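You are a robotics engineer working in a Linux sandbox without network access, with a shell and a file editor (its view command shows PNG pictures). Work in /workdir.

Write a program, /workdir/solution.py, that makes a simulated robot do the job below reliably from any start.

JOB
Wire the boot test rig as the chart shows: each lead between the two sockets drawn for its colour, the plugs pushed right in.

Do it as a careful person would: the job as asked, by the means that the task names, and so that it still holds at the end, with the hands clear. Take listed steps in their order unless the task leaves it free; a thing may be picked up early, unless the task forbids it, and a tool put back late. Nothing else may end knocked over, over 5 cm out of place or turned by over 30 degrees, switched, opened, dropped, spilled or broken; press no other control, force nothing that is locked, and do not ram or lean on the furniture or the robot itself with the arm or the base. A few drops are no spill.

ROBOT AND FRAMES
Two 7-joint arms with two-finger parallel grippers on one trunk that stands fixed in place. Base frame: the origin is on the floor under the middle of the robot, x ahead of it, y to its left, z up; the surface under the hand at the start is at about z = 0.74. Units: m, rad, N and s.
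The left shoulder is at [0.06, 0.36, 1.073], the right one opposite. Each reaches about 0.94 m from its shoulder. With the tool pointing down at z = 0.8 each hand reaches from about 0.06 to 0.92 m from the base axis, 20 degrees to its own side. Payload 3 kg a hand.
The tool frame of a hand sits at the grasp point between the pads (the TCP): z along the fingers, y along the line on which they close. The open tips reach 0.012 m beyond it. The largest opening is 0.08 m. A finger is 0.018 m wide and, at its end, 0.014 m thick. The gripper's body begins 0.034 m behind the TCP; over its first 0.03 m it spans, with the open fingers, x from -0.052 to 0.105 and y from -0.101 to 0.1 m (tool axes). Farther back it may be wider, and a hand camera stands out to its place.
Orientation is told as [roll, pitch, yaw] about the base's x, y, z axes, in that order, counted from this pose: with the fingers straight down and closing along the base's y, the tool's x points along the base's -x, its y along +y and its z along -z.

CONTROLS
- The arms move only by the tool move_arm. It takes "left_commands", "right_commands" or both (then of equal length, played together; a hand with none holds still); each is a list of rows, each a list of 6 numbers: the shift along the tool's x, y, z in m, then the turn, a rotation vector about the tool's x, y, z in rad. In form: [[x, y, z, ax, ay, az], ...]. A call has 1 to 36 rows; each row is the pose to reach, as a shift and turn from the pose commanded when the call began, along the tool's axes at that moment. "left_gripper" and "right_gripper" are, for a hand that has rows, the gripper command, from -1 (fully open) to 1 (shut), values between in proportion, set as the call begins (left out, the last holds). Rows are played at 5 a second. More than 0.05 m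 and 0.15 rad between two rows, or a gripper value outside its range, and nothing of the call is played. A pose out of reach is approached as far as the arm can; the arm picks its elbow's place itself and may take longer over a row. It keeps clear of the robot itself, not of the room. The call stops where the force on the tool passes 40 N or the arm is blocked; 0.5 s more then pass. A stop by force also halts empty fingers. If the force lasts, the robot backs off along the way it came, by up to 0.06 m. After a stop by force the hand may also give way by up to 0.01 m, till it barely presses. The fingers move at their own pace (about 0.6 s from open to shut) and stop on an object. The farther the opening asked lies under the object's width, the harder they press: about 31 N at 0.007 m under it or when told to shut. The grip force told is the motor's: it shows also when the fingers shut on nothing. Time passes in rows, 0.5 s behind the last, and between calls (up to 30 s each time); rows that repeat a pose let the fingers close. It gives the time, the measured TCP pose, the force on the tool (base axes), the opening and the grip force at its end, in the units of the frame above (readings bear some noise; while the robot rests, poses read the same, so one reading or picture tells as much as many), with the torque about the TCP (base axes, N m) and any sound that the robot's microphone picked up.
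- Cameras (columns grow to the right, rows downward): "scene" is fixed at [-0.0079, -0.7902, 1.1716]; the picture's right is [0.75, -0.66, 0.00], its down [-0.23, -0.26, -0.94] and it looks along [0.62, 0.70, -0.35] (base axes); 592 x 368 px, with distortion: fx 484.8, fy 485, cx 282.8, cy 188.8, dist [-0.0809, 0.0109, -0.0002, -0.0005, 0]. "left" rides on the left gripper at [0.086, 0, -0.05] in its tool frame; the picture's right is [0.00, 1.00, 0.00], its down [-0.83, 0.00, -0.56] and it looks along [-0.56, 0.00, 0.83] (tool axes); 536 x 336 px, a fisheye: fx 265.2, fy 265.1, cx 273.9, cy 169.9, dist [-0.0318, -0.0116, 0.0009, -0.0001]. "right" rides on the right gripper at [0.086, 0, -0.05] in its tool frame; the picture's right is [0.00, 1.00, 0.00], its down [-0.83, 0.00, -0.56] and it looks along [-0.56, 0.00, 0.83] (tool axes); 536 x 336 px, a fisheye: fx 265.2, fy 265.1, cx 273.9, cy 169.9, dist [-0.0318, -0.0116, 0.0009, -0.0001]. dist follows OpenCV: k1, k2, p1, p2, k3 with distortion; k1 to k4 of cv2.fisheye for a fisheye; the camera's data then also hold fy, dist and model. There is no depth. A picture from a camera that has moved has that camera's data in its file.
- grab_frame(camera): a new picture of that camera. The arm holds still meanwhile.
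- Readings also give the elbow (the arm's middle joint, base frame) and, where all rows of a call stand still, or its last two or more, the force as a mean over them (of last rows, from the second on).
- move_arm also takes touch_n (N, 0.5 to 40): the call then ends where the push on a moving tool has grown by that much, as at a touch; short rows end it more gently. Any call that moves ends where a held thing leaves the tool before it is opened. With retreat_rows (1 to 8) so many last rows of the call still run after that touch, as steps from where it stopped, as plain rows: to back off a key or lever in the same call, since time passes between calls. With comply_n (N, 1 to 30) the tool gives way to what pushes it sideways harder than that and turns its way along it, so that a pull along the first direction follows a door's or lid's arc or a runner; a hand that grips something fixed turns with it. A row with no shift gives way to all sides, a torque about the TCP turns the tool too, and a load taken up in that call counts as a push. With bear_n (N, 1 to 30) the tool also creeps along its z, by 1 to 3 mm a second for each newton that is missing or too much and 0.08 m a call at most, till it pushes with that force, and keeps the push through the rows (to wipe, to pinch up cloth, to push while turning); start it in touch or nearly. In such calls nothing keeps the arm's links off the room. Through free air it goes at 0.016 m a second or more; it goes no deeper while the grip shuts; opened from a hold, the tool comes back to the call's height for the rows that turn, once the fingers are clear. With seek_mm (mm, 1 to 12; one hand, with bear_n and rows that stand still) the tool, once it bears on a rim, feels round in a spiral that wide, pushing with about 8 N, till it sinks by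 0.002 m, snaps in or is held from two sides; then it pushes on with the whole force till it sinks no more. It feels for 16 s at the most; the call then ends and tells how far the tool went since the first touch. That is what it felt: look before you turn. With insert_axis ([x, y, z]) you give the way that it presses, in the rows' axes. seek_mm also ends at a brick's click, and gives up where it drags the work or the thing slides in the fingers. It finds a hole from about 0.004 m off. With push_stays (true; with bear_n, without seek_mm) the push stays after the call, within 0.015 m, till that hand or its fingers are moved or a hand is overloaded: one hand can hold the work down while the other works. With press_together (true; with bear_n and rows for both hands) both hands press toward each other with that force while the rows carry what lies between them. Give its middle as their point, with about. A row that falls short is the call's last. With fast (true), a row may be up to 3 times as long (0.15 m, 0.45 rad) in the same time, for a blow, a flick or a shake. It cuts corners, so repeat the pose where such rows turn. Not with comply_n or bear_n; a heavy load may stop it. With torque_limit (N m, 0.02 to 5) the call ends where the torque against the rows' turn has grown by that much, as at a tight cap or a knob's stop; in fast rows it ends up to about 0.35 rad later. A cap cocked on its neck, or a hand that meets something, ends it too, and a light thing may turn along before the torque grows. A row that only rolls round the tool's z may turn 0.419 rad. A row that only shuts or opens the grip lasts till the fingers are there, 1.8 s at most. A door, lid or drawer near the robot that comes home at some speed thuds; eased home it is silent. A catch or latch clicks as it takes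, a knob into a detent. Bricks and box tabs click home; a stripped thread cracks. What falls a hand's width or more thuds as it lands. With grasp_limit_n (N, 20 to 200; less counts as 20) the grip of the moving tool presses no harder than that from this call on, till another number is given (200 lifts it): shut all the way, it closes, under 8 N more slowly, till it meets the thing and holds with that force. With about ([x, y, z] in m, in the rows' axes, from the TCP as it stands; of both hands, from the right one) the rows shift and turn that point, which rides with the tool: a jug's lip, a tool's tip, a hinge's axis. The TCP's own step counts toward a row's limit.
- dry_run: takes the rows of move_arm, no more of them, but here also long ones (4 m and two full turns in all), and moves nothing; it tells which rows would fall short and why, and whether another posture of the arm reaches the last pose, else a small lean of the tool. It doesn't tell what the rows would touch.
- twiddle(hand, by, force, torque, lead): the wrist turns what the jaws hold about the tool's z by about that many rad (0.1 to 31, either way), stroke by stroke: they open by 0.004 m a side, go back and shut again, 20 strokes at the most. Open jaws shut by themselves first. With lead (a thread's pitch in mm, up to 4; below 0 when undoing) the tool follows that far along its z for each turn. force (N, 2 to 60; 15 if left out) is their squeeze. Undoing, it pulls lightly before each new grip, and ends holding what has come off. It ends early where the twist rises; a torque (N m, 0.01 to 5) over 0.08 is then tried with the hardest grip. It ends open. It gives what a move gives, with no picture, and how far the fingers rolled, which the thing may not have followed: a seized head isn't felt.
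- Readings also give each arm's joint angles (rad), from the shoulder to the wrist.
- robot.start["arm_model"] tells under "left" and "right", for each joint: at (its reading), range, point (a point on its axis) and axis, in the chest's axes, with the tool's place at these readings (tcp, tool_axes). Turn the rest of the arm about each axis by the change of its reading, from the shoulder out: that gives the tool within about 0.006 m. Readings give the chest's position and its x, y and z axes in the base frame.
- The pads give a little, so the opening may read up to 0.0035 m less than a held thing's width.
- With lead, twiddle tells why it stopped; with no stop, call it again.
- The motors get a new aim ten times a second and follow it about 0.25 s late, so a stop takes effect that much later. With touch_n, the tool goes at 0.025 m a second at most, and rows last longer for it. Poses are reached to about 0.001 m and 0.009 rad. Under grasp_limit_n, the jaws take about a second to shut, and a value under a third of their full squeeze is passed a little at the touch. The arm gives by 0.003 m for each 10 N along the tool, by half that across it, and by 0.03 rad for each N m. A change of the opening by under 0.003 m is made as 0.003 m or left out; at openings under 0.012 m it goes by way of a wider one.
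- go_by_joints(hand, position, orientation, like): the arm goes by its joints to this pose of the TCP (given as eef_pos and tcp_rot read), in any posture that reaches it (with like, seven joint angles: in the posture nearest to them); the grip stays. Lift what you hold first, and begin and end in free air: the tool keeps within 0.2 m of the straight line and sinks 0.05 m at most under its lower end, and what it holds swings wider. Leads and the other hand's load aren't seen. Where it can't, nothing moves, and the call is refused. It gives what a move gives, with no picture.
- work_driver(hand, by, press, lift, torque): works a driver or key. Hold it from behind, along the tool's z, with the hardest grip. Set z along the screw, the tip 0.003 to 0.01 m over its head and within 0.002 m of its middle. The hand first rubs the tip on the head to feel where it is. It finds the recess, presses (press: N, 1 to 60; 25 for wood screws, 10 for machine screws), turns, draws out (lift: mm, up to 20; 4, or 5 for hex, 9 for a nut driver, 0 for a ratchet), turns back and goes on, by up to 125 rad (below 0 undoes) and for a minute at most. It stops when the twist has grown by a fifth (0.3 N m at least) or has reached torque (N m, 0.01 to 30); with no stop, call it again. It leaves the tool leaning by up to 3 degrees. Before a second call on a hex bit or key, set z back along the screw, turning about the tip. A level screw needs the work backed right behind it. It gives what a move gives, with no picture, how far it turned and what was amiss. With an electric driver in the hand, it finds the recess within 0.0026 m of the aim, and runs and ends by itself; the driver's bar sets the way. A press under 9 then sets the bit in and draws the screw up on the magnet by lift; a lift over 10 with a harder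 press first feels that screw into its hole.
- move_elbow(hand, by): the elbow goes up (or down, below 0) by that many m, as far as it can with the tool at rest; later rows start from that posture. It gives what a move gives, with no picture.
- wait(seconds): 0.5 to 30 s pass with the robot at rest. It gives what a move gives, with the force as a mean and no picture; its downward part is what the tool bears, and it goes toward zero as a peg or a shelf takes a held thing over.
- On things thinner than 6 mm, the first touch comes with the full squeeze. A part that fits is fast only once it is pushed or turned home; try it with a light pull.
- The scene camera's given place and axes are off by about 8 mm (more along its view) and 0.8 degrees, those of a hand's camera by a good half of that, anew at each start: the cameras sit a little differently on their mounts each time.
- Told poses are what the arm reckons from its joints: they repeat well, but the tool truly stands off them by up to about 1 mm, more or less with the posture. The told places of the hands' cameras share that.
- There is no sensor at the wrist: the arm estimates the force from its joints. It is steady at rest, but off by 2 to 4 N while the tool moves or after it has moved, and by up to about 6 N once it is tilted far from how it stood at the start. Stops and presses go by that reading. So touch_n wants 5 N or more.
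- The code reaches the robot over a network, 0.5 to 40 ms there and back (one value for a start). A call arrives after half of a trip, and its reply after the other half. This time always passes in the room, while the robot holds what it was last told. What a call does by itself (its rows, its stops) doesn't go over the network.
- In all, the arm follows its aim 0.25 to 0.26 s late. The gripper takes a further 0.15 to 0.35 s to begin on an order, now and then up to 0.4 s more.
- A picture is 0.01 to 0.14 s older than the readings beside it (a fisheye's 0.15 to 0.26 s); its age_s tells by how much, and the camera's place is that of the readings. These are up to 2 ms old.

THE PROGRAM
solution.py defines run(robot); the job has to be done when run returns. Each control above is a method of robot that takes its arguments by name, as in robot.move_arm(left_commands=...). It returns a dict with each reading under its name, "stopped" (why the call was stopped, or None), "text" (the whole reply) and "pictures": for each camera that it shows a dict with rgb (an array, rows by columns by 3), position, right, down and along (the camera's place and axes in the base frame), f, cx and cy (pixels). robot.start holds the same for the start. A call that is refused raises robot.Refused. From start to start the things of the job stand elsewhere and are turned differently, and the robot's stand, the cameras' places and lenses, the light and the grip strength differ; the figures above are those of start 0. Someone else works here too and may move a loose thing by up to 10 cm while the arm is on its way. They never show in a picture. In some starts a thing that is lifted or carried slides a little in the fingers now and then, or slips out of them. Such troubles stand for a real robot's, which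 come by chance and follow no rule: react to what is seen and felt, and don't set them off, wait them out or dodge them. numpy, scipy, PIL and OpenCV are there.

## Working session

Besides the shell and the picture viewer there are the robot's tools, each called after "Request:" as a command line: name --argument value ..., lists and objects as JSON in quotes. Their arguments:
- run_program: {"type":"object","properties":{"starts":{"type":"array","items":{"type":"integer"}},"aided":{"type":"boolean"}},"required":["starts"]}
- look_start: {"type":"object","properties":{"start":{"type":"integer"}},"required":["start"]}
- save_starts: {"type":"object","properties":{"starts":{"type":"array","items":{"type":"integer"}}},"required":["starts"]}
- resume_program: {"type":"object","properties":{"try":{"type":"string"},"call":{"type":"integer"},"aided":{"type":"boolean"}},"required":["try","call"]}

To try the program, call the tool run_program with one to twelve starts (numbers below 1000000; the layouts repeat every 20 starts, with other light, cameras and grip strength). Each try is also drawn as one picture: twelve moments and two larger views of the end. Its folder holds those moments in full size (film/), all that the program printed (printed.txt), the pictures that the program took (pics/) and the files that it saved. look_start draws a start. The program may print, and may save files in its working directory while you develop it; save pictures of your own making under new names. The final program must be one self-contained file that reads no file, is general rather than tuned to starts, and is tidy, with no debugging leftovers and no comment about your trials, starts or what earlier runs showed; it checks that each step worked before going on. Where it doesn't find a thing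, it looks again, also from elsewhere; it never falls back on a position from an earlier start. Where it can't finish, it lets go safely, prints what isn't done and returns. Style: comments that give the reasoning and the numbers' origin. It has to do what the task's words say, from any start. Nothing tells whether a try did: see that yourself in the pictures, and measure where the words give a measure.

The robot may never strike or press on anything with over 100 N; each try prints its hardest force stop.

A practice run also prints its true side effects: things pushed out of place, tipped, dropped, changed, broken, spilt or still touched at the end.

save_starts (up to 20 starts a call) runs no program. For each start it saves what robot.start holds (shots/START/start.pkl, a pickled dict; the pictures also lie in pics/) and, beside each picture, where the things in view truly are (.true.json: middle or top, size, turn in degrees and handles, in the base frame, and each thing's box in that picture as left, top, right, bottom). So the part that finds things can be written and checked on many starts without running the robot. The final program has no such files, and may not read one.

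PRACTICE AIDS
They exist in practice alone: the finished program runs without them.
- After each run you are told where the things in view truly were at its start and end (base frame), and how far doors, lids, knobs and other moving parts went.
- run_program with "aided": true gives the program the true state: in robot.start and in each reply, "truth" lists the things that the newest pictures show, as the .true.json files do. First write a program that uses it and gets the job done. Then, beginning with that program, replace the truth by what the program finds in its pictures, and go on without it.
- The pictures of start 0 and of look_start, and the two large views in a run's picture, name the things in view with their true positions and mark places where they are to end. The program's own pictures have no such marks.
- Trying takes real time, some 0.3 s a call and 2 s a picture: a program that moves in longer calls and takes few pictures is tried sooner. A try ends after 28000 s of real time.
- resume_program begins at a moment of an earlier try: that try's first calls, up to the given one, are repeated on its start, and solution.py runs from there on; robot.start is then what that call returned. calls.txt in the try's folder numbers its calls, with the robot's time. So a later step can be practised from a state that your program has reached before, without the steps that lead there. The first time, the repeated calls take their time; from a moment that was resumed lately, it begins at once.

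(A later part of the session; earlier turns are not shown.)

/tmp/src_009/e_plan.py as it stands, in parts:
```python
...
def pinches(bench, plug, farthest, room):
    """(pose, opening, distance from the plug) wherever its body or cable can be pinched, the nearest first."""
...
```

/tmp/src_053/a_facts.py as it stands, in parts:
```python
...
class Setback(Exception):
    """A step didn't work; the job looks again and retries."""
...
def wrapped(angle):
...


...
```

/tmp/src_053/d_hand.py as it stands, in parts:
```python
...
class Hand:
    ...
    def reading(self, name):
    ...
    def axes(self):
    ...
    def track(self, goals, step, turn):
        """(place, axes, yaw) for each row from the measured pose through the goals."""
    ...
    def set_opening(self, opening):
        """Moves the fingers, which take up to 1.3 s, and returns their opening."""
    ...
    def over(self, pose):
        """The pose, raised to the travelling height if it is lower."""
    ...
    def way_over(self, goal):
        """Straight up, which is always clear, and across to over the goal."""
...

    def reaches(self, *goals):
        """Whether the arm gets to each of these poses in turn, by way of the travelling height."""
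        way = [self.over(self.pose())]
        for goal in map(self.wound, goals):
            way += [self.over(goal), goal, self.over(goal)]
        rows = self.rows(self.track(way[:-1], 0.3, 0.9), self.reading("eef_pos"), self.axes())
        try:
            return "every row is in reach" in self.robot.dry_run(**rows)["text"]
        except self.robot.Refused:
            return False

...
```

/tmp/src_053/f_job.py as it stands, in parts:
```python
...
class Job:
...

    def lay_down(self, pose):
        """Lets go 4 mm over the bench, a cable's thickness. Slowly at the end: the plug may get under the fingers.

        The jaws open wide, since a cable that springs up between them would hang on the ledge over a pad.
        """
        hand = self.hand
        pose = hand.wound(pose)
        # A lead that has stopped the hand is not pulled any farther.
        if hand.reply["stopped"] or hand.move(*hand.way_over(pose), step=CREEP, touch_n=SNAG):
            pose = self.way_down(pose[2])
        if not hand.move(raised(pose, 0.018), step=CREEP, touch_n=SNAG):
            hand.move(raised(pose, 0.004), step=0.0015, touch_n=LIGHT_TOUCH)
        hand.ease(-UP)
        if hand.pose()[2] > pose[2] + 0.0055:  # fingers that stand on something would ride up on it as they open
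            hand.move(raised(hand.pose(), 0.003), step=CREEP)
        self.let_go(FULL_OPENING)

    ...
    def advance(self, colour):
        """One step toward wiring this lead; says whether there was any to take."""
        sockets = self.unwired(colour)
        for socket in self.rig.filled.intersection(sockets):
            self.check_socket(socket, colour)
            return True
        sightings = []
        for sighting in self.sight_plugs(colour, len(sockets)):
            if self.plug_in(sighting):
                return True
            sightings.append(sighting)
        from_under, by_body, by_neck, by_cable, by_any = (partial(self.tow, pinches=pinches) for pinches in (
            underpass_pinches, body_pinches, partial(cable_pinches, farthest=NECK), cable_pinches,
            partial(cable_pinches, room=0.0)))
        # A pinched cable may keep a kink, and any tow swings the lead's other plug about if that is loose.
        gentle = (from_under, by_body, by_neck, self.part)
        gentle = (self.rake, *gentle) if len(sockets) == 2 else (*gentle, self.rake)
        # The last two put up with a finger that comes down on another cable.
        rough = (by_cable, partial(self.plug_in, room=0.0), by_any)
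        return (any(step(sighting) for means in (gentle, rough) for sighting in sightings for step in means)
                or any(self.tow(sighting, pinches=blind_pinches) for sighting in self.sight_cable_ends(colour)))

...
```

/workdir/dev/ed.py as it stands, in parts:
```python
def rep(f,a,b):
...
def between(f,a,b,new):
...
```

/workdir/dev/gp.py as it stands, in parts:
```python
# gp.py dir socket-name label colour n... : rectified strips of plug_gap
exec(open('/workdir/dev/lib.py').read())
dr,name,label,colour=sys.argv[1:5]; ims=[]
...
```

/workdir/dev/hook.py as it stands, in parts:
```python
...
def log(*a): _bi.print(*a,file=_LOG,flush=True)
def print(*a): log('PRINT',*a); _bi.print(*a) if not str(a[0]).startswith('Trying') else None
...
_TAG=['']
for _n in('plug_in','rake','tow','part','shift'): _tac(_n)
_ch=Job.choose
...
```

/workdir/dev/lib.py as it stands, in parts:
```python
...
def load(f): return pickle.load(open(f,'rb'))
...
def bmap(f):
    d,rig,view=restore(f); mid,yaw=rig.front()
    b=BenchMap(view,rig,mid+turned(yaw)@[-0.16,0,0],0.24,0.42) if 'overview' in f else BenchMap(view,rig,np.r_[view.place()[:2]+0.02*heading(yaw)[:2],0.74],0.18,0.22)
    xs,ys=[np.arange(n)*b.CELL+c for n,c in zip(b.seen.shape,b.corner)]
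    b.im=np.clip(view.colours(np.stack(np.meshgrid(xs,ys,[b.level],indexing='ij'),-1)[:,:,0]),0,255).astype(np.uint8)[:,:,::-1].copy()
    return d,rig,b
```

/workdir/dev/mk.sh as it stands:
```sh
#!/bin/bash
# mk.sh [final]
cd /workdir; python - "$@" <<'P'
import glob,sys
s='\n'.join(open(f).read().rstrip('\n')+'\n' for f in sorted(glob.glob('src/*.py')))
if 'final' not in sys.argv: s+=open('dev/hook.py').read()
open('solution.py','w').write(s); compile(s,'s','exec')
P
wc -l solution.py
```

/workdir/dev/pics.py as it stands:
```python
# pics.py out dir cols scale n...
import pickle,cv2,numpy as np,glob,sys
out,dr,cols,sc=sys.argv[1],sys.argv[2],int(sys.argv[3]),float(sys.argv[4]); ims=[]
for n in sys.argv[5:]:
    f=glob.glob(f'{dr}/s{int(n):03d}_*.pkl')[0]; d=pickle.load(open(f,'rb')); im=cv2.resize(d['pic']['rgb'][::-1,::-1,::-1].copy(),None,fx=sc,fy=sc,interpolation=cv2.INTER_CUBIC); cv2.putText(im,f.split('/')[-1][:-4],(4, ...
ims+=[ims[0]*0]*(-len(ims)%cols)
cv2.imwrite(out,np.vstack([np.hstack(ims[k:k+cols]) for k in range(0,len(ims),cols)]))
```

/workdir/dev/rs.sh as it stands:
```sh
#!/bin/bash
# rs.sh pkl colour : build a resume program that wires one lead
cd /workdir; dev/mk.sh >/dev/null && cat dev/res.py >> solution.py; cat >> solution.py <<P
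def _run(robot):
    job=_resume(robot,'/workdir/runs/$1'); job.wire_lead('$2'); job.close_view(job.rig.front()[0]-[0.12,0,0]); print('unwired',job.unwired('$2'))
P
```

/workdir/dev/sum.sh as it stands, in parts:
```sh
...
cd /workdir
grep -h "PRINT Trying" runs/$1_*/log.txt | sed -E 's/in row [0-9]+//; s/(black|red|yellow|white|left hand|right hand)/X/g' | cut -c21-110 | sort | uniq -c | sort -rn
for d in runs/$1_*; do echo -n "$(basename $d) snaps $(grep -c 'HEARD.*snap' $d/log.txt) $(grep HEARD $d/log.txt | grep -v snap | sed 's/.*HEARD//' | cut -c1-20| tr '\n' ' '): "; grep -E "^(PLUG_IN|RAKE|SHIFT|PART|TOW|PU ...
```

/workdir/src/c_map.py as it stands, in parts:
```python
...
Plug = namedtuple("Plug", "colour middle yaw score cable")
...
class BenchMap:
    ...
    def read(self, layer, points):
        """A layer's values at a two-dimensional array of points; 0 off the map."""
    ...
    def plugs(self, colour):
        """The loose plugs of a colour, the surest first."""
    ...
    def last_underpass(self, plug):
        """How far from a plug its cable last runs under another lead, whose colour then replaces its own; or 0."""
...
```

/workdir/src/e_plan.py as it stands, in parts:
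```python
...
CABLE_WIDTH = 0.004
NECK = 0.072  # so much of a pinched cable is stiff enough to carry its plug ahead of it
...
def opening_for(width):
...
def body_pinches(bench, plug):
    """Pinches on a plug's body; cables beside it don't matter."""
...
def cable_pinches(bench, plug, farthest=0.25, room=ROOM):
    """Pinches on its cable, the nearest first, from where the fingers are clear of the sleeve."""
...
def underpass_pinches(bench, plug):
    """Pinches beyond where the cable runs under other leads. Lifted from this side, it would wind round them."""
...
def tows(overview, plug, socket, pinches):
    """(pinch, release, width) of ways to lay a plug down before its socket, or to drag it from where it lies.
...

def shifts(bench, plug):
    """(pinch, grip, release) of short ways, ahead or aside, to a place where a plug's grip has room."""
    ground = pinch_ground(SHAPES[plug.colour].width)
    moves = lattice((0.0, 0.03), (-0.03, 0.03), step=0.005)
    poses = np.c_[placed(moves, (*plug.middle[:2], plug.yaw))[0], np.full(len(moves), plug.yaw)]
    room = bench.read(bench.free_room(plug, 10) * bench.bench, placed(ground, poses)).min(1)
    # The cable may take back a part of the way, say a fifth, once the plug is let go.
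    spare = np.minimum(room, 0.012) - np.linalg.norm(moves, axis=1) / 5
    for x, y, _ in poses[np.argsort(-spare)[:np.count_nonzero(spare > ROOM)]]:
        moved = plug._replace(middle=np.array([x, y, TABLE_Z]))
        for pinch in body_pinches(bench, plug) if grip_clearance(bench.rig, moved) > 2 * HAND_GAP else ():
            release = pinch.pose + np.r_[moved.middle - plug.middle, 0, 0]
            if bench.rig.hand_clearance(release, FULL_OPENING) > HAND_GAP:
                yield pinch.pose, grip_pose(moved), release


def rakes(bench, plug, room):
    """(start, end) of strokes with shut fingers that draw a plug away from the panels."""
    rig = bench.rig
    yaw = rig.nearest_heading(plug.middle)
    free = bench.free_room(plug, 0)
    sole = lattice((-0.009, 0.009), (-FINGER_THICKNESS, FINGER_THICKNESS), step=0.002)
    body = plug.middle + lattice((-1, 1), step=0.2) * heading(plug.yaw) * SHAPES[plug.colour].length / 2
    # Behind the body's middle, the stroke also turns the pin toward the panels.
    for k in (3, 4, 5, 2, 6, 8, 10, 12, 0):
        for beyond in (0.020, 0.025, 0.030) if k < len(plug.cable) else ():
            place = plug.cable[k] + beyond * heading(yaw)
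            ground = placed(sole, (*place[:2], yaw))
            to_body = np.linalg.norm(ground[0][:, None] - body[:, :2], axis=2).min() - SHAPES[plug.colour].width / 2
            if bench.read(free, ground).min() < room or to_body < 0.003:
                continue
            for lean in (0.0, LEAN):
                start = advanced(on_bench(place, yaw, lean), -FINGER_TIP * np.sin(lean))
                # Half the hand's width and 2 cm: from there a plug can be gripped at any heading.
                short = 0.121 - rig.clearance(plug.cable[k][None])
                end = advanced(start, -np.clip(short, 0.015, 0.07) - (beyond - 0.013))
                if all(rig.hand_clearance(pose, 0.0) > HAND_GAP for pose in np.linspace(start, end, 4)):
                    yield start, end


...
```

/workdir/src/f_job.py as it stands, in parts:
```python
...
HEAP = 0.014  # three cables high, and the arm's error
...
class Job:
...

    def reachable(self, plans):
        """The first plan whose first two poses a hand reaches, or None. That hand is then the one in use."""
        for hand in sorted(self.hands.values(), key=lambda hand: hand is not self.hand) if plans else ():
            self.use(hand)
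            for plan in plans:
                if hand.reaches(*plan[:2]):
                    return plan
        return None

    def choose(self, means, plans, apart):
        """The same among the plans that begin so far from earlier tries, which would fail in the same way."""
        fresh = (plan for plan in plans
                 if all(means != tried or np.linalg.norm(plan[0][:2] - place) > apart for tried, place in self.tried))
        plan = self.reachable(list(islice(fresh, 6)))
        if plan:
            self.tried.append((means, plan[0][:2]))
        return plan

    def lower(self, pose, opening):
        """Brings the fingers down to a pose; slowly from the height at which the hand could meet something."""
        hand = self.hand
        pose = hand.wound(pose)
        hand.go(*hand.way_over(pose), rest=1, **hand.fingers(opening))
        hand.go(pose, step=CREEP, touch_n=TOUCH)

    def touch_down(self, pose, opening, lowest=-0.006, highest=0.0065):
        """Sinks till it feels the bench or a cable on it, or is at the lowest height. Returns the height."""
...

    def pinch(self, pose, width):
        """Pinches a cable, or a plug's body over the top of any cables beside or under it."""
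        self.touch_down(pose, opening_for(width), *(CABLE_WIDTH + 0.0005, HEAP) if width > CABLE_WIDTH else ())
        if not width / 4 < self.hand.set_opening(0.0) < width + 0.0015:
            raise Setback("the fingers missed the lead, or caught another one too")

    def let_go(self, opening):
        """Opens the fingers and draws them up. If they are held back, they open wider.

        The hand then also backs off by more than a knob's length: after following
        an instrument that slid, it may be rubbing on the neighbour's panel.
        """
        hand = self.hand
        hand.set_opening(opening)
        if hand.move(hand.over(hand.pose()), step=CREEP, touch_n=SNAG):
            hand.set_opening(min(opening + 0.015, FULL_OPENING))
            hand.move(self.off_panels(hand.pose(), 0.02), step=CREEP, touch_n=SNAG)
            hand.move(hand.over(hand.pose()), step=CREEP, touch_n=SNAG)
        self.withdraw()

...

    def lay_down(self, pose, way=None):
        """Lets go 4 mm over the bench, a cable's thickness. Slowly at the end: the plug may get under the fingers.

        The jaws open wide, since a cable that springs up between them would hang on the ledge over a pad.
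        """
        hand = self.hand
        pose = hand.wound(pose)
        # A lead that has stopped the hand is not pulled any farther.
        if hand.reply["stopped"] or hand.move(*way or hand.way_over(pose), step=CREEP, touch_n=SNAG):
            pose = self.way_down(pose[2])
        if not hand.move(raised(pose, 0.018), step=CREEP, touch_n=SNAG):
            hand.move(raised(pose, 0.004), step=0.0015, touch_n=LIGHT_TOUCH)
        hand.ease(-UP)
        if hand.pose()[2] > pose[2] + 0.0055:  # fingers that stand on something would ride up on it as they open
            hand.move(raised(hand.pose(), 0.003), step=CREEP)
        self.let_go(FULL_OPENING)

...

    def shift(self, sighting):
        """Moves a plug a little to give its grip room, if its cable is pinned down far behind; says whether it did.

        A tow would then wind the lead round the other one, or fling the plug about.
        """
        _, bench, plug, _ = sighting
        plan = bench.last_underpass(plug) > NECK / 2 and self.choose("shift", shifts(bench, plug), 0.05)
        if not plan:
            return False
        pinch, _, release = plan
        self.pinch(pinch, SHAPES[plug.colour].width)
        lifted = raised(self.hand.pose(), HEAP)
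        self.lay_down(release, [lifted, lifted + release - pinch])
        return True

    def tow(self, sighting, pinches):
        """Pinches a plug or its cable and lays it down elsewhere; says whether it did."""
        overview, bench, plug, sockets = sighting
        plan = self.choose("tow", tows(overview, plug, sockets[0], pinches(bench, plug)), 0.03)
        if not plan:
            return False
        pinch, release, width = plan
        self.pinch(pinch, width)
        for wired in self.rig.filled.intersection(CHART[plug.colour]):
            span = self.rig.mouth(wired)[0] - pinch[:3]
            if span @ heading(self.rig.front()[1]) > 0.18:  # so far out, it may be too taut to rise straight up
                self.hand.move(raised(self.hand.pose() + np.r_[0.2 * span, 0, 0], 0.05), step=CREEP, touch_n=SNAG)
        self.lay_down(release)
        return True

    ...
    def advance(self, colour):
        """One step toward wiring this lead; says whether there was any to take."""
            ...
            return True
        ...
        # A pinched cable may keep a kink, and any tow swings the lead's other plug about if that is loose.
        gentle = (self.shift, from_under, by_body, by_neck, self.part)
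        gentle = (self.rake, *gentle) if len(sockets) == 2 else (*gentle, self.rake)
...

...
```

Request:
resume_program --try "053_start9007" --call 143

```text
start 9007: the program ran to its end; ended at 661 s after 136 calls; force stops 0; side effects: none; picture: runs/056_start9007/film.png
truly, at the start (base frame, m): black lead middle [0.594, 0.153, 0.743]; black test plug middle [0.586, -0.019, 0.746], turned 7.0 degrees; black test plug middle [0.635, -0.014, 0.746], turned 6.0 degrees; red lead middle [0.616, -0.259, 0.743]; red test plug middle [0.592, -0.135, 0.746], turned 7.0 degrees; red test plug middle [0.64, -0.129, 0.746], turned 7.0 degrees; yellow lead middle [0.559, 0.147, 0.745]; yellow test plug middle [0.474, 0.047, 0.746], turned -30.0 degrees; yellow test plug middle [0.514, 0.027, 0.746], turned -30.0 degrees; white lead middle [0.49, -0.316, 0.742]; white data plug middle [0.475, -0.149, 0.744], turned -3.0 degrees; white data plug middle [0.523, -0.151, 0.744], turned -3.0 degrees; bench supply middle [0.783, 0.043, 0.787], turned -94.0 degrees; boot dock middle [0.741, -0.288, 0.774], turned -99.0 degrees
truly, at the end (base frame, m): black lead middle [0.608, 0.161, 0.743]; black test plug middle [0.597, 0.007, 0.746], turned 162.0 degrees; black test plug middle [0.65, -0.01, 0.746], turned -164.0 degrees; red lead middle [0.576, -0.036, 0.756]; red test plug middle [0.692, -0.01, 0.774], turned -93.0 degrees; red test plug middle [0.708, -0.077, 0.774], turned -93.0 degrees; yellow lead middle [0.572, -0.138, 0.759]; yellow test plug middle [0.662, -0.228, 0.774], turned 80.0 degrees; yellow test plug middle [0.706, -0.119, 0.774], turned 88.0 degrees; white lead middle [0.489, -0.316, 0.742]; white data plug middle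 [0.475, -0.149, 0.744], turned -3.0 degrees; white data plug middle [0.523, -0.151, 0.744], turned -8.0 degrees; ammeter middle [0.797, -0.124, 0.782], turned -93.0 degrees; boot dock middle [0.743, -0.288, 0.774], turned -100.0 degrees; bench supply middle [0.786, 0.042, 0.787], turned -93.0 degrees; wiring chart middle [1.013, -0.122, 0.917], turned -93.0 degrees
unwired []
```

```bash
cd /workdir; dev/brief.sh runs/056_start9007; python dev/pics.py /tmp/a.png runs/056_start9007 3 0.9 $(grep -E "PIC.*close|^(TOW|SHIFT|PLUG|RAKE)" runs/056_start9007/log.txt | awk '/PIC/{p=substr($3,2,3);next}{print p}')
```

```text
SHIFT <yellow [0.52, 0.01] -141 s1.10 n50>  left 
WAY_DOWN 0.7520
TOW <yellow [0.52, 0.003] -147 s1.11 n50> underpass left 
PART <yellow [0.578, -0.014] 127 s1.08 n17>  left 
TOW <yellow [0.558, -0.037] 152 s0.99 n20> body left 
TOW <yellow [0.575, -0.135] -173 s1.17 n50> body left 
TOW <yellow [0.527, -0.216] -92 s1.10 n50> body left 
PLUG_IN <yellow [0.58, -0.115] -47 s1.13 n33>  left (ammeter COM) +snap@642.4
PRINT unwired []
END sim 660.9 calls 136 cpu 12
```

View /tmp/a.png

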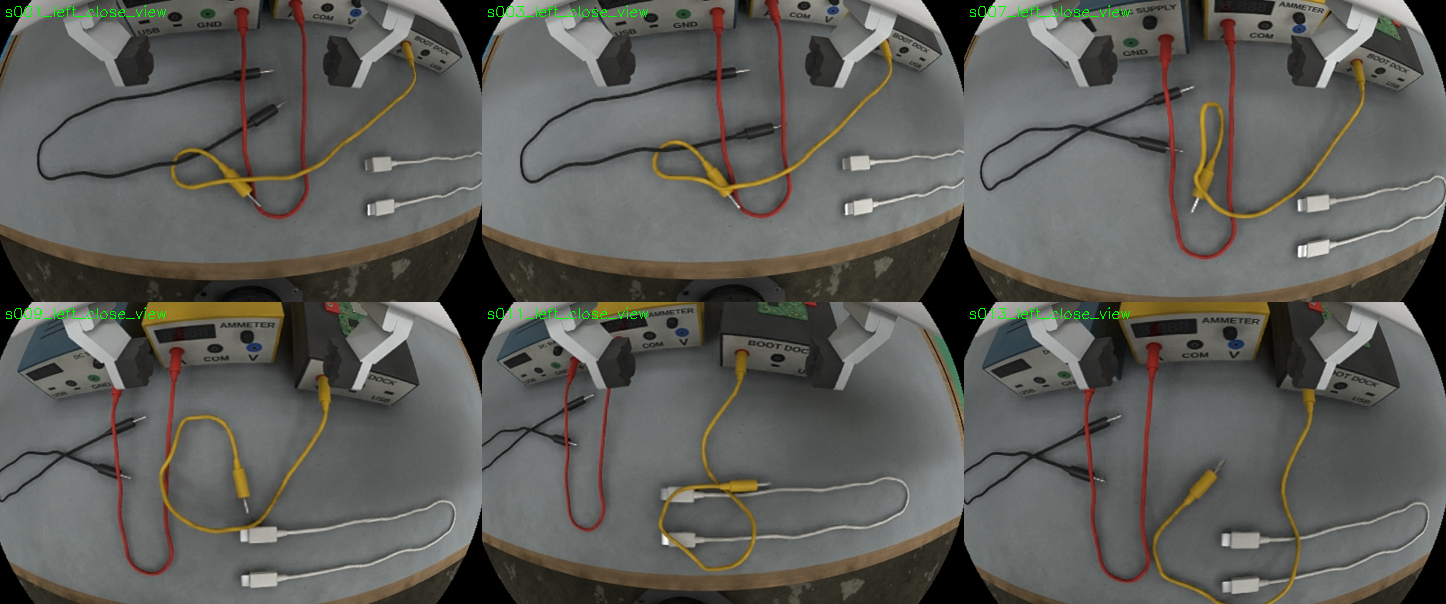

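```bash
cd /workdir; cat > /tmp/t.py <<'E'
exec(open('/workdir/dev/lib.py').read())
import re
from multiprocessing import Pool
def wound(p,sign):
    m=np.arctan2(p[1]-0.36*sign,p[0]-0.06)-sign*np.pi/4; return m+wrapped(p[3]-m)
def one(dr):
    out=[]
    if not os.path.exists(dr+'/log.txt'): return out
    L=open(dr+'/log.txt').read().split('\n'); ev=[]; closes=[]
    for l in L:
        if 'PIC' in l and 'overview' in l: closes=[]
        if 'PIC' in l and 'close_view' in l: closes.append(l.split()[2])
        m=re.match(r'(TOW|PLUG_IN|RAKE|PART|SHIFT) .*?<(\w+) \[(.*?), (.*?)\] (-?\d+) s([\d.]+)',l)
        if m:
            k=m[1][0].lower() if m[1]!='TOW' else ('u' if 'underpass' in l else 'b' if 'body' in l else 'n' if 'farthest' in l else 'h' if 'blind' in l else 'a' if 'room' in l else 'c')
            if m[1]=='PLUG_IN': k='I'
            ev.append(dict(k=k,c=m[2],at=np.array([float(m[3]),float(m[4])]),yaw=int(m[5]),pics=list(closes),sign=1 if ' left' in l else -1))
        m=re.match(r'(TOUCH_DOWN|LAY_DOWN) (\[.*?\])',l)
        if m and ev: ev[-1].setdefault(m[1][0],eval(m[2]))
        if l.startswith('PRINT Trying') and ev: ev[-1]['k']+='*'
        if l.startswith('WAY_DOWN') and ev: ev[-1]['k']+='~'
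    for i,e in enumerate(ev):
        if e['k'][0]=='I' and 'T' in e: e['L']=[0.65,-0.1,0,0]
        if e['k'][0] in 'bnucaI' and 'L' in e and 'T' in e:
            nxt=[]
            for f in ev[i:]:
                if f['c']!=e['c']: continue
                nxt.append(f['k'])
                if f['k']=='I': break
            turn=wound(e['L'],e['sign'])-wound(e['T'],e['sign'])
            if e['k'][0]=='I' and abs(turn)<2.2: continue
            for c in e['pics'][::-1]:
                try: d,rig,b=bmap(f'{dr}/{c}.pkl')
                except Exception as x: continue
                ps=[p for p in b.plugs(e['c']) if np.linalg.norm(p.middle[:2]-e['at'])<0.01 and np.linalg.norm(p.middle[:2]-b.corner-[0.18,0.22])<0.04]
                if ps:
                    p=ps[0]; k=np.linalg.norm(p.cable[:,:2]-e['T'][:2],axis=1).argmin(); s=np.diff(p.cable[min(k,len(p.cable)-2):],axis=0); w=np.unwrap(np.arctan2(s[:,1],s[:,0]))
                    out.append((dr[5:].replace('_start','/'),e['c'][0],e['yaw'],int(k*5),round(np.degrees(turn)),round(np.degrees(w[0]-w[-1])),''.join(nxt))); break
    return out
with Pool(4) as P: R=sum(P.map(one,sorted(glob.glob('runs/03[2-9]_start*')+glob.glob('runs/0[45]*_start*'))),[])
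pickle.dump(R,open('/tmp/turns.pkl','wb'))
E
OMP_NUM_THREADS=1 timeout 570 python /tmp/t.py; cat > /tmp/t3.py <<'E'
import pickle,numpy as np
R=pickle.load(open('/tmp/turns.pkl','rb')); T=[r for r in R if r[6][0]!='I']
for name,f in (('short&uncurl',lambda r:abs(r[4])<=180 and abs(r[4]+r[5])<=180),('short&curl',lambda r:abs(r[4])<=180 and abs(r[4]+r[5])>180),('long&uncurl',lambda r:abs(r[4])>180 and abs(r[4]+r[5])<=180),('long&curl',lambda r:abs(r[4])>180 and abs(r[4]+r[5])>180)):
    S=[r for r in T if f(r)]; n=[sum(c.isalpha() for c in r[6])-1 for r in S]
    print(name,len(S),'direct',sum(r[6].replace('~','')[1:]=='I' for r in S),'never',sum(r[6][-1]!='I' for r in S),'mean steps',round(np.mean(n),2))
    if name!='short&uncurl': print('   ',' | '.join(' '.join(map(str,r)) for r in S[:45]))
print([r for r in R if r[6][0]=='I' and abs(r[4])>150])
E
python /tmp/t3.py
```

```text
short&uncurl 315 direct 213 never 15 mean steps 2.04
short&curl 51 direct 33 never 2 mean steps 2.0
    032/27 y -145 35 164 162 a~bb*I*I | 032/27 y -121 0 135 171 bb*I*I | 032/29 y -99 0 132 192 b~b~I | 032/32 y -62 70 65 147 uI | 032/36 r 120 0 -115 -75 bI | 032/36 y 53 0 -50 -153 bI | 032/38 r 78 0 -80 -123 bI | 035/40 r 100 35 -98 -123 nI | 035/45 y 4 35 -2 -180 nI*bI*I | 035/53 r 93 0 -98 -126 bnI | 035/59 r 101 0 -96 -129 bI | 035/59 y -46 0 27 -216 bI | 039/1004 y -86 0 76 162 buI | 039/1005 r 91 60 -76 -129 uI | 039/1010 y -112 0 103 78 bI | 039/1010 b -74 115 -143 -60 unI | 039/1013 r 92 0 -98 -129 bbnI | 039/1017 y -102 65 97 138 uI | 039/1019 r 103 0 -97 -129 bI | 039/1019 y 81 50 -162 -114 nbI | 039/2009 y 71 110 -15 219 uI | 039/3009 y -108 0 108 129 bI | 040/5000 r 102 0 -103 -120 b~nI | 040/5000 r 108 35 -106 -120 nI | 040/5002 y -76 0 70 135 bb~bI | 040/5011 r 49 35 -51 -135 nI |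 040/5012 y 48 0 -53 -144 bI | 040/5018 r 76 0 -78 -126 bI | 043/6000 r 103 35 -100 -120 nI | 043/6001 r 92 0 -93 -123 bI | 043/6002 y -41 0 37 192 bbI | 043/6002 y 39 35 -46 -144 nI | 043/6005 r 91 60 -76 -129 uI | 043/6009 y -109 0 109 111 b~uI | 043/6017 y 120 55 -41 225 nh*bbbbbbrbrbhbI | 043/6019 y -58 60 65 147 uI | 043/6019 y 37 40 -62 -147 ubI | 043/6019 y 18 0 -20 -183 bI | 046/8003 y -29 0 33 -219 bI | 046/8005 y -88 35 91 141 nI | 046/8008 y 51 0 -30 -198 bI | 046/8012 r 72 50 -64 -126 uI | 046/8013 r 92 0 -98 -129 bI | 046/8013 y -115 70 111 126 uI | 053/9004 r 93 0 -90 -126 bI
long&uncurl 8 direct 3 never 4 mean steps 3.88
    038/777009 y 85 160 -355 177 cbI*b | 040/5008 y 107 0 256 -147 bI | 046/8013 y 88 35 267 -99 nbI*bI*bh~h~h~h~h~ | 053/9007 y -164 0 -199 51 bh* | 053/9009 y 142 35 211 -96 nI | 053/9010 b 105 55 264 -192 nbb~nab~u~phh*h*h* | 053/9018 y 110 0 267 -387 bI | 056/9007 y 152 0 205 -309 bbbI
long&curl 20 direct 5 never 4 mean steps 4.6
    032/25 y 24 130 -364 -72 c~cbI | 032/25 y 150 0 214 30 bI | 032/32 y 39 105 -336 -123 uI | 034/29 y 25 200 279 57 u~bI~* | 034/29 y 158 0 201 3 bI~* | 038/777009 y 98 0 260 189 bI*b | 039/1019 y 26 110 -358 -108 ub*nbI | 039/2010 b 53 115 -257 -24 unI | 039/2010 b -67 50 -211 3 nI | 040/5000 y 68 135 -340 -102 cb*I~*a*aI | 043/6001 y -4 190 -320 -66 uI | 043/6002 w 135 70 230 135 nbI | 043/6017 y 8 190 -310 -81 can~ppnh*bbbbbbrbrbhbI | 043/6017 y 137 40 215 330 n~ppnh*bbbbbbrbrbhbI | 043/6017 y -111 0 -267 27 bbbbbrbrbhbI | 046/8005 y 47 145 -337 -69 u~I | 053/9010 b -1 100 -289 -9 unbb~nab~u~phh*h*h* | 053/9016 r -8 135 321 93 ubbI | 053/9016 r -139 0 -220 -183 bbI | 053/9018 y -11 85 -328 -111 ubI
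[('032/28', 'w', 99, 5, 261, 60, 'I'), ('032/30', 'w', 79, 5, 281, 0, 'I'), ('032/32', 'y', 138, 5, 222, -18, 'I'), ('032/34', 'b', -112, 5, -248, -99, 'I'), ('032/36', 'b', -116, 5, -244, -72, 'I'), ('035/42', 'b', -105, 5, -255, -90, 'I'), ('035/59', 'b', -119, 5, -241, -30, 'I'), ('035/59', 'w', 90, 5, 270, 30, 'I'), ('039/1019', 'b', -118, 5, -242, -30, 'I'), ('039/1019', 'w', 90, 5, 270, 33, 'I'), ('040/5002', 'b', -108, 5, -252, -84, 'I'), ('040/5008', 'w', 106, 5, 254, 81, 'I'), ('040/5016', 'b', -114, 5, -246, -66, 'I'), ('043/6002', 'b', -106, 5, -254, -90, 'I'), ('043/6009', 'y', -156, 5, 156, -36, 'I'), ('043/6019', 'w', 90, 5, 270, 27, 'I'), ('046/8008', 'w', 98, 5, 262, 63, 'I'), ('046/8012', 'w', 104, 5, 256, 141, 'I'), ('046/8017', 'y', -166, 5, 166, 153, 'I'), ('050/8013', 'y', -148, 5, -212, 45, 'I'), ('053/9002', 'b', -104, 5, -256, -66, 'I'), ('053/9016', 'b', -104, 5, -256, -51, 'I')]
```

```bash
cd /workdir; python - <<'E'
import pickle,numpy as np
R=pickle.load(open('/tmp/turns.pkl','rb')); T=[r for r in R if r[6][0]!='I' and abs(r[4])<=180]
for k in 'bnuca':
  for far in (0,1):
    S=[r for r in T if r[6][0]==k and (r[3]>72)==far]
    if S: print(k,far,len(S),'direct',sum(r[6].replace('~','')[1:]=='I' for r in S),'never',[r[0] for r in S if r[6][-1]!='I'],'steps',round(np.mean([sum(c.isalpha() for c in r[6])-1 for r in S]),2))
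for lo,hi in ((0,45),(45,90),(90,135),(135,181)):
    S=[r for r in T if lo<=abs(r[4])<hi and r[3]>72]; print('far',lo,len(S),[r[6][:6] for r in S if r[6]!=r[6][0]+'I'])
E
```

```text
b 0 177 direct 116 never ['034/29', '038/777009', '038/777009', '046/8013', '046/8013', '053/9010', '053/9010', '053/9010', '055/9007'] steps 2.11
n 0 92 direct 76 never ['034/29', '053/9010'] steps 1.65
n 1 2 direct 2 never [] steps 1.0
u 0 31 direct 22 never [] steps 1.48
u 1 37 direct 18 never ['046/8013', '053/9007', '053/9010'] steps 2.24
c 1 13 direct 6 never [] steps 2.46
a 0 12 direct 6 never ['038/777009', '038/777009', '053/9010'] steps 4.0
a 1 2 direct 0 never [] steps 4.0
far 0 39 ['ccrnI', 'crnI', 'ubI', 'ubI', 'a~a*cI', 'unI', 'ccb*I~', 'ubI', 'c~a*u~', 'ubI', 'uh*I', 'unbI*b', 'cpa*aI', 'ubI', 'ubI', 'u~phh*']
far 45 10 ['cbI', 'ubI', 'ubI', 'upI', 'a~cnbb', 'cnbbI', 'upn~nI', 'urbI']
far 90 3 ['ua*a*h', 'ua*bh*']
far 135 2 ['unI', 'upbbbI']
```

```bash
cd /workdir; cat > /tmp/e.py <<'E'
exec(open('/workdir/dev/ed.py').read())
between('e_plan.py','def shifts(bench, plug):','def rakes(bench','')
between('f_job.py','    def shift(self, sighting):','    def tow(self','')
rep('f_job.py','gentle = (self.shift, from_under','gentle = (from_under')
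rep('f_job.py','def lay_down(self, pose, way=None):','def lay_down(self, pose):')
rep('f_job.py','*way or hand.way_over(pose)','*hand.way_over(pose)')
between('f_job.py','    def pinch(self','    def let_go(self','')
rep('f_job.py','''        self.pinch(pinch, width)
''','''        # A body is taken over the top of any cables beside or under it.
        self.touch_down(pinch, opening_for(width), *(CABLE_WIDTH + 0.0005, HEAP) if width > CABLE_WIDTH else ())
        if not width / 4 < self.hand.set_opening(0.0) < width + 0.0015:
            raise Setback("the fingers missed the lead, or caught another one too")
''')
rep('f_job.py','''    def reachable(self, plans):
''','''    def reachable(self, plans, **limit):
''')
rep('f_job.py','hand.reaches(*plan[:2]):','hand.reaches(*plan[:2], **limit):')
rep('f_job.py','def choose(self, means, plans, apart):','def choose(self, means, plans, apart, **limit):')
rep('f_job.py','self.reachable(list(islice(fresh, 6)))','self.reachable(list(islice(fresh, 6)), **limit)')
rep('f_job.py','''        plan = self.choose("tow", tows(overview, plug, sockets[0], pinches(bench, plug)), 0.03)
''','''        # A wrist that goes the long way round twists the lead by a full turn, and it then coils up.
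        plan = self.choose("tow", tows(overview, plug, sockets[0], pinches(bench, plug)), 0.03, most_turn=np.pi)
''')
between('d_hand.py','    def reaches(self','        try:\n            return "every','''    def reaches(self, first, second, most_turn=2 * np.pi):
        """Whether the arm gets to two poses in turn, by way of the travelling height, with so much turn between."""
        first, second = self.wound(first), self.wound(second)
        if abs(second[3] - first[3]) > most_turn:
            return False
        way = [*self.way_over(first), first, self.over(first), self.over(second), second]
        rows = self.rows(self.track(way, 0.3, 0.9), self.reading("eef_pos"), self.axes())
''')
E
python /tmp/e.py; cat > /tmp/t2.py <<'E'
exec(open('/workdir/dev/lib.py').read())
R={(r[0],r[1],r[2]):r for r in load('/tmp/turns.pkl') if r[6][0]=='u'}
out=[]
for f,p in load('/tmp/under.pkl'):
    p=Plug(*p); d,rig,b=bmap(f); u=next(underpass_pinches(b,p),None)
    if u is None or u.behind<=NECK: continue
    n=f.split('/')[1].replace('_start','/'); r=[r for k,r in R.items() if k[0]==n and k[1]==p.colour[0] and abs(k[2]-np.degrees(p.yaw))<4]
    out.append((abs(round(np.degrees(wrapped(u.way-p.yaw)))),n,len(list(body_pinches(b,p))),r[0][6][:6] if r else '?'))
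print(' | '.join(' '.join(map(str,o)) for o in sorted(out)[-22:]))
E
python /tmp/t2.py
```

```text
45 032/36 4 ? | 47 040/5008 4 ubI | 49 046/8013 3 unbI*b | 50 043/7010 0 uI | 58 053/9013 4 urbI | 62 040/5008 4 ? | 62 040/5014 0 uI | 62 053/9016 4 ubbI | 77 053/9018 3 ubI | 81 043/6001 0 uI | 82 035/46 4 ubI | 83 046/8006 0 ubI | 89 039/1010 4 unI | 89 040/5006 4 ubI | 92 053/9006 4 uI | 99 043/6006 4 uI | 102 032/34 0 ubI | 106 034/29 2 u~bI~* | 143 053/9010 4 ? | 163 053/9007 4 ua*bh* | 178 032/27 4 ua*a*h | 179 032/27 3 ?
```

```bash
cd /workdir; cat > /tmp/e.py <<'E'
exec(open('/workdir/dev/ed.py').read())
between('e_plan.py','''    underpass = bench.last_underpass(plug)''','def blind_pinches','''    underpass = bench.last_underpass(plug)
    for pinch in cable_pinches(bench, plug, 0.2) if underpass else ():
        if pinch.behind > underpass and abs(wrapped(pinch.way - plug.yaw)) < 2.0:  # no plug follows round a hairpin
            yield pinch


''')
E
python /tmp/e.py; sed -i "s/,'part','shift')/,'part')/" dev/hook.py; dev/mk.sh final; python dev/lint.py; dev/rs.sh 053_start9007/s031_left_overview.pkl yellow
```

```text
1829 solution.py
unused local search row
```

Request:
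resume_program --try "053_start9007" --call 143

```text
start 9007: the program ran to its end; ended at 307 s after 4 calls; force stops 0; side effects: none; picture: runs/057_start9007/film.png
truly, at the start (base frame, m): black lead middle [0.594, 0.153, 0.743]; black test plug middle [0.586, -0.019, 0.746], turned 7.0 degrees; black test plug middle [0.635, -0.014, 0.746], turned 6.0 degrees; red lead middle [0.616, -0.259, 0.743]; red test plug middle [0.592, -0.135, 0.746], turned 7.0 degrees; red test plug middle [0.64, -0.129, 0.746], turned 7.0 degrees; yellow lead middle [0.559, 0.147, 0.745]; yellow test plug middle [0.474, 0.047, 0.746], turned -30.0 degrees; yellow test plug middle [0.514, 0.027, 0.746], turned -30.0 degrees; white lead middle [0.49, -0.316, 0.742]; white data plug middle [0.475, -0.149, 0.744], turned -3.0 degrees; white data plug middle [0.523, -0.151, 0.744], turned -3.0 degrees; bench supply middle [0.783, 0.043, 0.787], turned -94.0 degrees; boot dock middle [0.741, -0.288, 0.774], turned -99.0 degrees
truly, at the end (base frame, m): black lead middle [0.579, 0.145, 0.743]; black test plug middle [0.587, -0.026, 0.746], turned 29.0 degrees; black test plug middle [0.634, -0.014, 0.746], turned 6.0 degrees; red lead middle [0.576, -0.035, 0.755]; red test plug middle [0.692, -0.01, 0.774], turned -93.0 degrees; red test plug middle [0.708, -0.077, 0.774], turned -93.0 degrees; yellow lead middle [0.554, -0.063, 0.755]; yellow test plug middle [0.662, -0.229, 0.774], turned 80.0 degrees; yellow test plug middle [0.518, 0.007, 0.746], turned -51.0 degrees; white lead middle [0.49, -0.316, 0.742]; white data plug middle [0.475, -0.149, 0.744], turned -3.0 degrees; white data plug middle [0.523, -0.151, 0.744], turned -3.0 degrees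; bench supply middle [0.786, 0.042, 0.787], turned -93.0 degrees; ammeter middle [0.797, -0.123, 0.782], turned -93.0 degrees; boot dock middle [0.744, -0.288, 0.774], turned -100.0 degrees
rror: _nch() got an unexpected keyword argument 'most_turn'
```

```bash
cd /workdir; dev/brief.sh runs/057_start9007; dev/rs.sh 053_start9010/s056_left_overview.pkl black
```

```text
END sim 307.1 calls 4 cpu 1
```

Request:
resume_program --try "053_start9010" --call 305

```text
start 9010: the program ran to its end; ended at 712 s after 6 calls; force stops 0; side effects: none; picture: runs/058_start9010/film.png
truly, at the start (base frame, m): black lead middle [0.486, 0.202, 0.744]; black test plug middle [0.441, 0.037, 0.746], turned -1.0 degrees; black test plug middle [0.489, 0.031, 0.746], turned -5.0 degrees; red lead middle [0.548, -0.302, 0.743]; red test plug middle [0.506, -0.193, 0.746], turned 30.0 degrees; red test plug middle [0.547, -0.169, 0.746], turned 30.0 degrees; yellow lead middle [0.446, 0.061, 0.744]; yellow test plug middle [0.371, -0.045, 0.746], turned -21.0 degrees; yellow test plug middle [0.414, -0.065, 0.746], turned -23.0 degrees; white lead middle [0.322, -0.305, 0.742]; white data plug middle [0.328, -0.137, 0.744], turned -10.0 degrees; white data plug middle [0.375, -0.146, 0.744], turned -10.0 degrees; boot dock middle [0.661, -0.3, 0.774], turned -99.0 degrees; ammeter middle [0.679, -0.131, 0.782], turned -94.0 degrees; wiring chart middle [0.872, -0.183, 0.917], turned -91.0 degrees; bench supply middle [0.648, 0.051, 0.787], turned -81.0 degrees
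truly, at the end (base frame, m): black lead middle [0.366, -0.16, 0.747]; black test plug middle [0.573, -0.284, 0.774], turned 80.0 degrees; black test plug middle [0.452, -0.003, 0.746], turned 89.0 degrees; red lead middle [0.462, -0.045, 0.761]; red test plug middle [0.581, -0.021, 0.774], turned -79.0 degrees; red test plug middle [0.592, -0.085, 0.774], turned -93.0 degrees; yellow lead middle [0.474, -0.142, 0.758]; yellow test plug middle [0.58, -0.243, 0.774], turned 81.0 degrees; yellow test plug middle [0.589, -0.127, 0.774], turned 86.0 degrees; white lead middle [0.322, -0.305, 0.742]; white data plug middle [0.328, -0.137, 0.744], turned -10.0 degrees; white data plug middle [0.375, -0.146, 0.744], turned -10.0 degrees; bench supply middle [0.659, 0.053, 0.787], turned -79.0 degrees; ammeter middle [0.679, -0.133, 0.782], turned -94.0 degrees; boot dock middle [0.663, -0.3, 0.774], turned -98.0 degrees; wiring chart middle [0.872, -0.183, 0.917], turned -91.0 degrees
rror: _nch() got an unexpected keyword argument 'most_turn'
```

```bash
cd /workdir; dev/brief.sh runs/058_start9010
```

```text
END sim 711.5 calls 6 cpu 1
```

```bash
cd /workdir; grep -n -A4 "def _nch" dev/hook.py; sed -i -E '/def _nch/,+2{s/\*a\)/*a,**k)/g}' dev/hook.py; grep -n -A2 "def _nch" dev/hook.py
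```

```text
84:def _nch(j,means,*a):
85-    r=_ch(j,means,*a)
86-    if r: log('FETCH '+_fmt(r[0][:2]) if means=='haul' else _TAG[0],j.hand.side,_fmt(r[3])+(' back' if r[2] is not r[0] else '') if len(r)>3 else '')
87-    elif means=='haul': log('FETCH none')
88-    return r
84:def _nch(j,means,*a,**k):
85-    r=_ch(j,means,*a,**k)
86-    if r: log('FETCH '+_fmt(r[0][:2]) if means=='haul' else _TAG[0],j.hand.side,_fmt(r[3])+(' back' if r[2] is not r[0] else '') if len(r)>3 else '')
```

```bash
cd /workdir; dev/rs.sh 053_start9007/s031_left_overview.pkl yellow
```

```text
(no output)
```

Request:
resume_program --try "053_start9007" --call 143

```text
start 9007: the program ran to its end; ended at 596 s after 115 calls; force stops 0; side effects: none; picture: runs/059_start9007/film.png
truly, at the start (base frame, m): black lead middle [0.594, 0.153, 0.743]; black test plug middle [0.586, -0.019, 0.746], turned 7.0 degrees; black test plug middle [0.635, -0.014, 0.746], turned 6.0 degrees; red lead middle [0.616, -0.259, 0.743]; red test plug middle [0.592, -0.135, 0.746], turned 7.0 degrees; red test plug middle [0.64, -0.129, 0.746], turned 7.0 degrees; yellow lead middle [0.559, 0.147, 0.745]; yellow test plug middle [0.474, 0.047, 0.746], turned -30.0 degrees; yellow test plug middle [0.514, 0.027, 0.746], turned -30.0 degrees; white lead middle [0.49, -0.316, 0.742]; white data plug middle [0.475, -0.149, 0.744], turned -3.0 degrees; white data plug middle [0.523, -0.151, 0.744], turned -3.0 degrees; bench supply middle [0.783, 0.043, 0.787], turned -94.0 degrees; boot dock middle [0.741, -0.288, 0.774], turned -99.0 degrees
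truly, at the end (base frame, m): black lead middle [0.579, 0.123, 0.745]; black test plug middle [0.619, -0.056, 0.763], turned 18.0 degrees; black test plug middle [0.636, -0.015, 0.746], turned -2.0 degrees; red lead middle [0.578, -0.046, 0.753]; red test plug middle [0.692, -0.01, 0.774], turned -93.0 degrees; red test plug middle [0.708, -0.077, 0.774], turned -93.0 degrees; yellow lead middle [0.606, -0.113, 0.773]; yellow test plug middle [0.662, -0.229, 0.774], turned 80.0 degrees; yellow test plug middle [0.706, -0.12, 0.774], turned -92.0 degrees; white lead middle [0.49, -0.316, 0.742]; white data plug middle [0.475, -0.149, 0.744], turned -3.0 degrees; white data plug middle [0.523, -0.151, 0.744], turned -3.0 degrees; ammeter middle [0.797, -0.124, 0.782], turned -93.0 degrees; boot dock middle [0.744, -0.288, 0.774], turned -100.0 degrees; bench supply middle [0.786, 0.042, 0.787], turned -93.0 degrees; wiring chart middle [1.013, -0.122, 0.917], turned -93.0 degrees
unwired []
```

```bash
cd /workdir; dev/brief.sh runs/059_start9007; dev/rs.sh 053_start9010/s056_left_overview.pkl black
```

```text
TOW <yellow [0.521, 0.009] -140 s1.10 n50> body left 
! the fingers missed the lead, or caught another one too
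TOW <yellow [0.519, 0.007] -150 s1.03 n50> cable left 
  #29 391.0 l n26 {'touch_n': 8.0, 'left_gripper': -1.0}  T[0.18, 0.13, -0.03] w0.0801 HEARD thud 
TOW <yellow [0.598, -0.018] 139 s0.98 n50> body right 
TOW <yellow [0.609, -0.13] 44 s0.98 n18> neck} right 
PLUG_IN <yellow [0.558, -0.219] -9 s0.98 n41>  right (ammeter COM) +snap@576.8
PRINT unwired []
END sim 595.8 calls 115 cpu 9
```

Request:
resume_program --try "053_start9010" --call 305

```text
start 9010: the program ran to its end; ended at 893 s after 74 calls; force stops 0; side effects: none; picture: runs/060_start9010/film.png
truly, at the start (base frame, m): black lead middle [0.486, 0.202, 0.744]; black test plug middle [0.441, 0.037, 0.746], turned -1.0 degrees; black test plug middle [0.489, 0.031, 0.746], turned -5.0 degrees; red lead middle [0.548, -0.302, 0.743]; red test plug middle [0.506, -0.193, 0.746], turned 30.0 degrees; red test plug middle [0.547, -0.169, 0.746], turned 30.0 degrees; yellow lead middle [0.446, 0.061, 0.744]; yellow test plug middle [0.371, -0.045, 0.746], turned -21.0 degrees; yellow test plug middle [0.414, -0.065, 0.746], turned -23.0 degrees; white lead middle [0.322, -0.305, 0.742]; white data plug middle [0.328, -0.137, 0.744], turned -10.0 degrees; white data plug middle [0.375, -0.146, 0.744], turned -10.0 degrees; boot dock middle [0.661, -0.3, 0.774], turned -99.0 degrees; ammeter middle [0.679, -0.131, 0.782], turned -94.0 degrees; wiring chart middle [0.872, -0.183, 0.917], turned -91.0 degrees; bench supply middle [0.648, 0.051, 0.787], turned -81.0 degrees
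truly, at the end (base frame, m): black lead middle [0.425, -0.125, 0.76]; black test plug middle [0.573, -0.285, 0.774], turned 81.0 degrees; black test plug middle [0.57, 0.055, 0.774], turned 102.0 degrees; red lead middle [0.464, -0.039, 0.762]; red test plug middle [0.584, -0.02, 0.774], turned -79.0 degrees; red test plug middle [0.592, -0.085, 0.774], turned -93.0 degrees; yellow lead middle [0.478, -0.138, 0.758]; yellow test plug middle [0.58, -0.243, 0.774], turned 81.0 degrees; yellow test plug middle [0.589, -0.127, 0.774], turned 86.0 degrees; white lead middle [0.318, -0.305, 0.742]; white data plug middle [0.331, -0.134, 0.744], turned -11.0 degrees; white data plug middle [0.346, -0.147, 0.744], turned -6.0 degrees; ammeter middle [0.679, -0.133, 0.782], turned -94.0 degrees; bench supply middle [0.662, 0.053, 0.787], turned -79.0 degrees; boot dock middle [0.663, -0.3, 0.774], turned -98.0 degrees; wiring chart middle [0.872, -0.183, 0.917], turned -91.0 degrees
unwired []
```

```bash
cd /workdir; dev/brief.sh runs/060_start9010
```

```text
TOW <black [0.449, -0.002] -1 s1.08 n25> underpass left 
TOW <black [0.381, -0.098] 102 s1.16 n50> body left 
PLUG_IN <black [0.468, -0.114] 12 s1.19 n24>  left (supply -) +snap@872.3
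PRINT unwired []
END sim 893.2 calls 74 cpu 7
```

```bash
cd /workdir; dev/mk.sh; cp -r src /tmp/src_061; df -h /workdir | tail -1
```

```text
1942 solution.py
/dev/vda        252G   14G   68G  17% /
```

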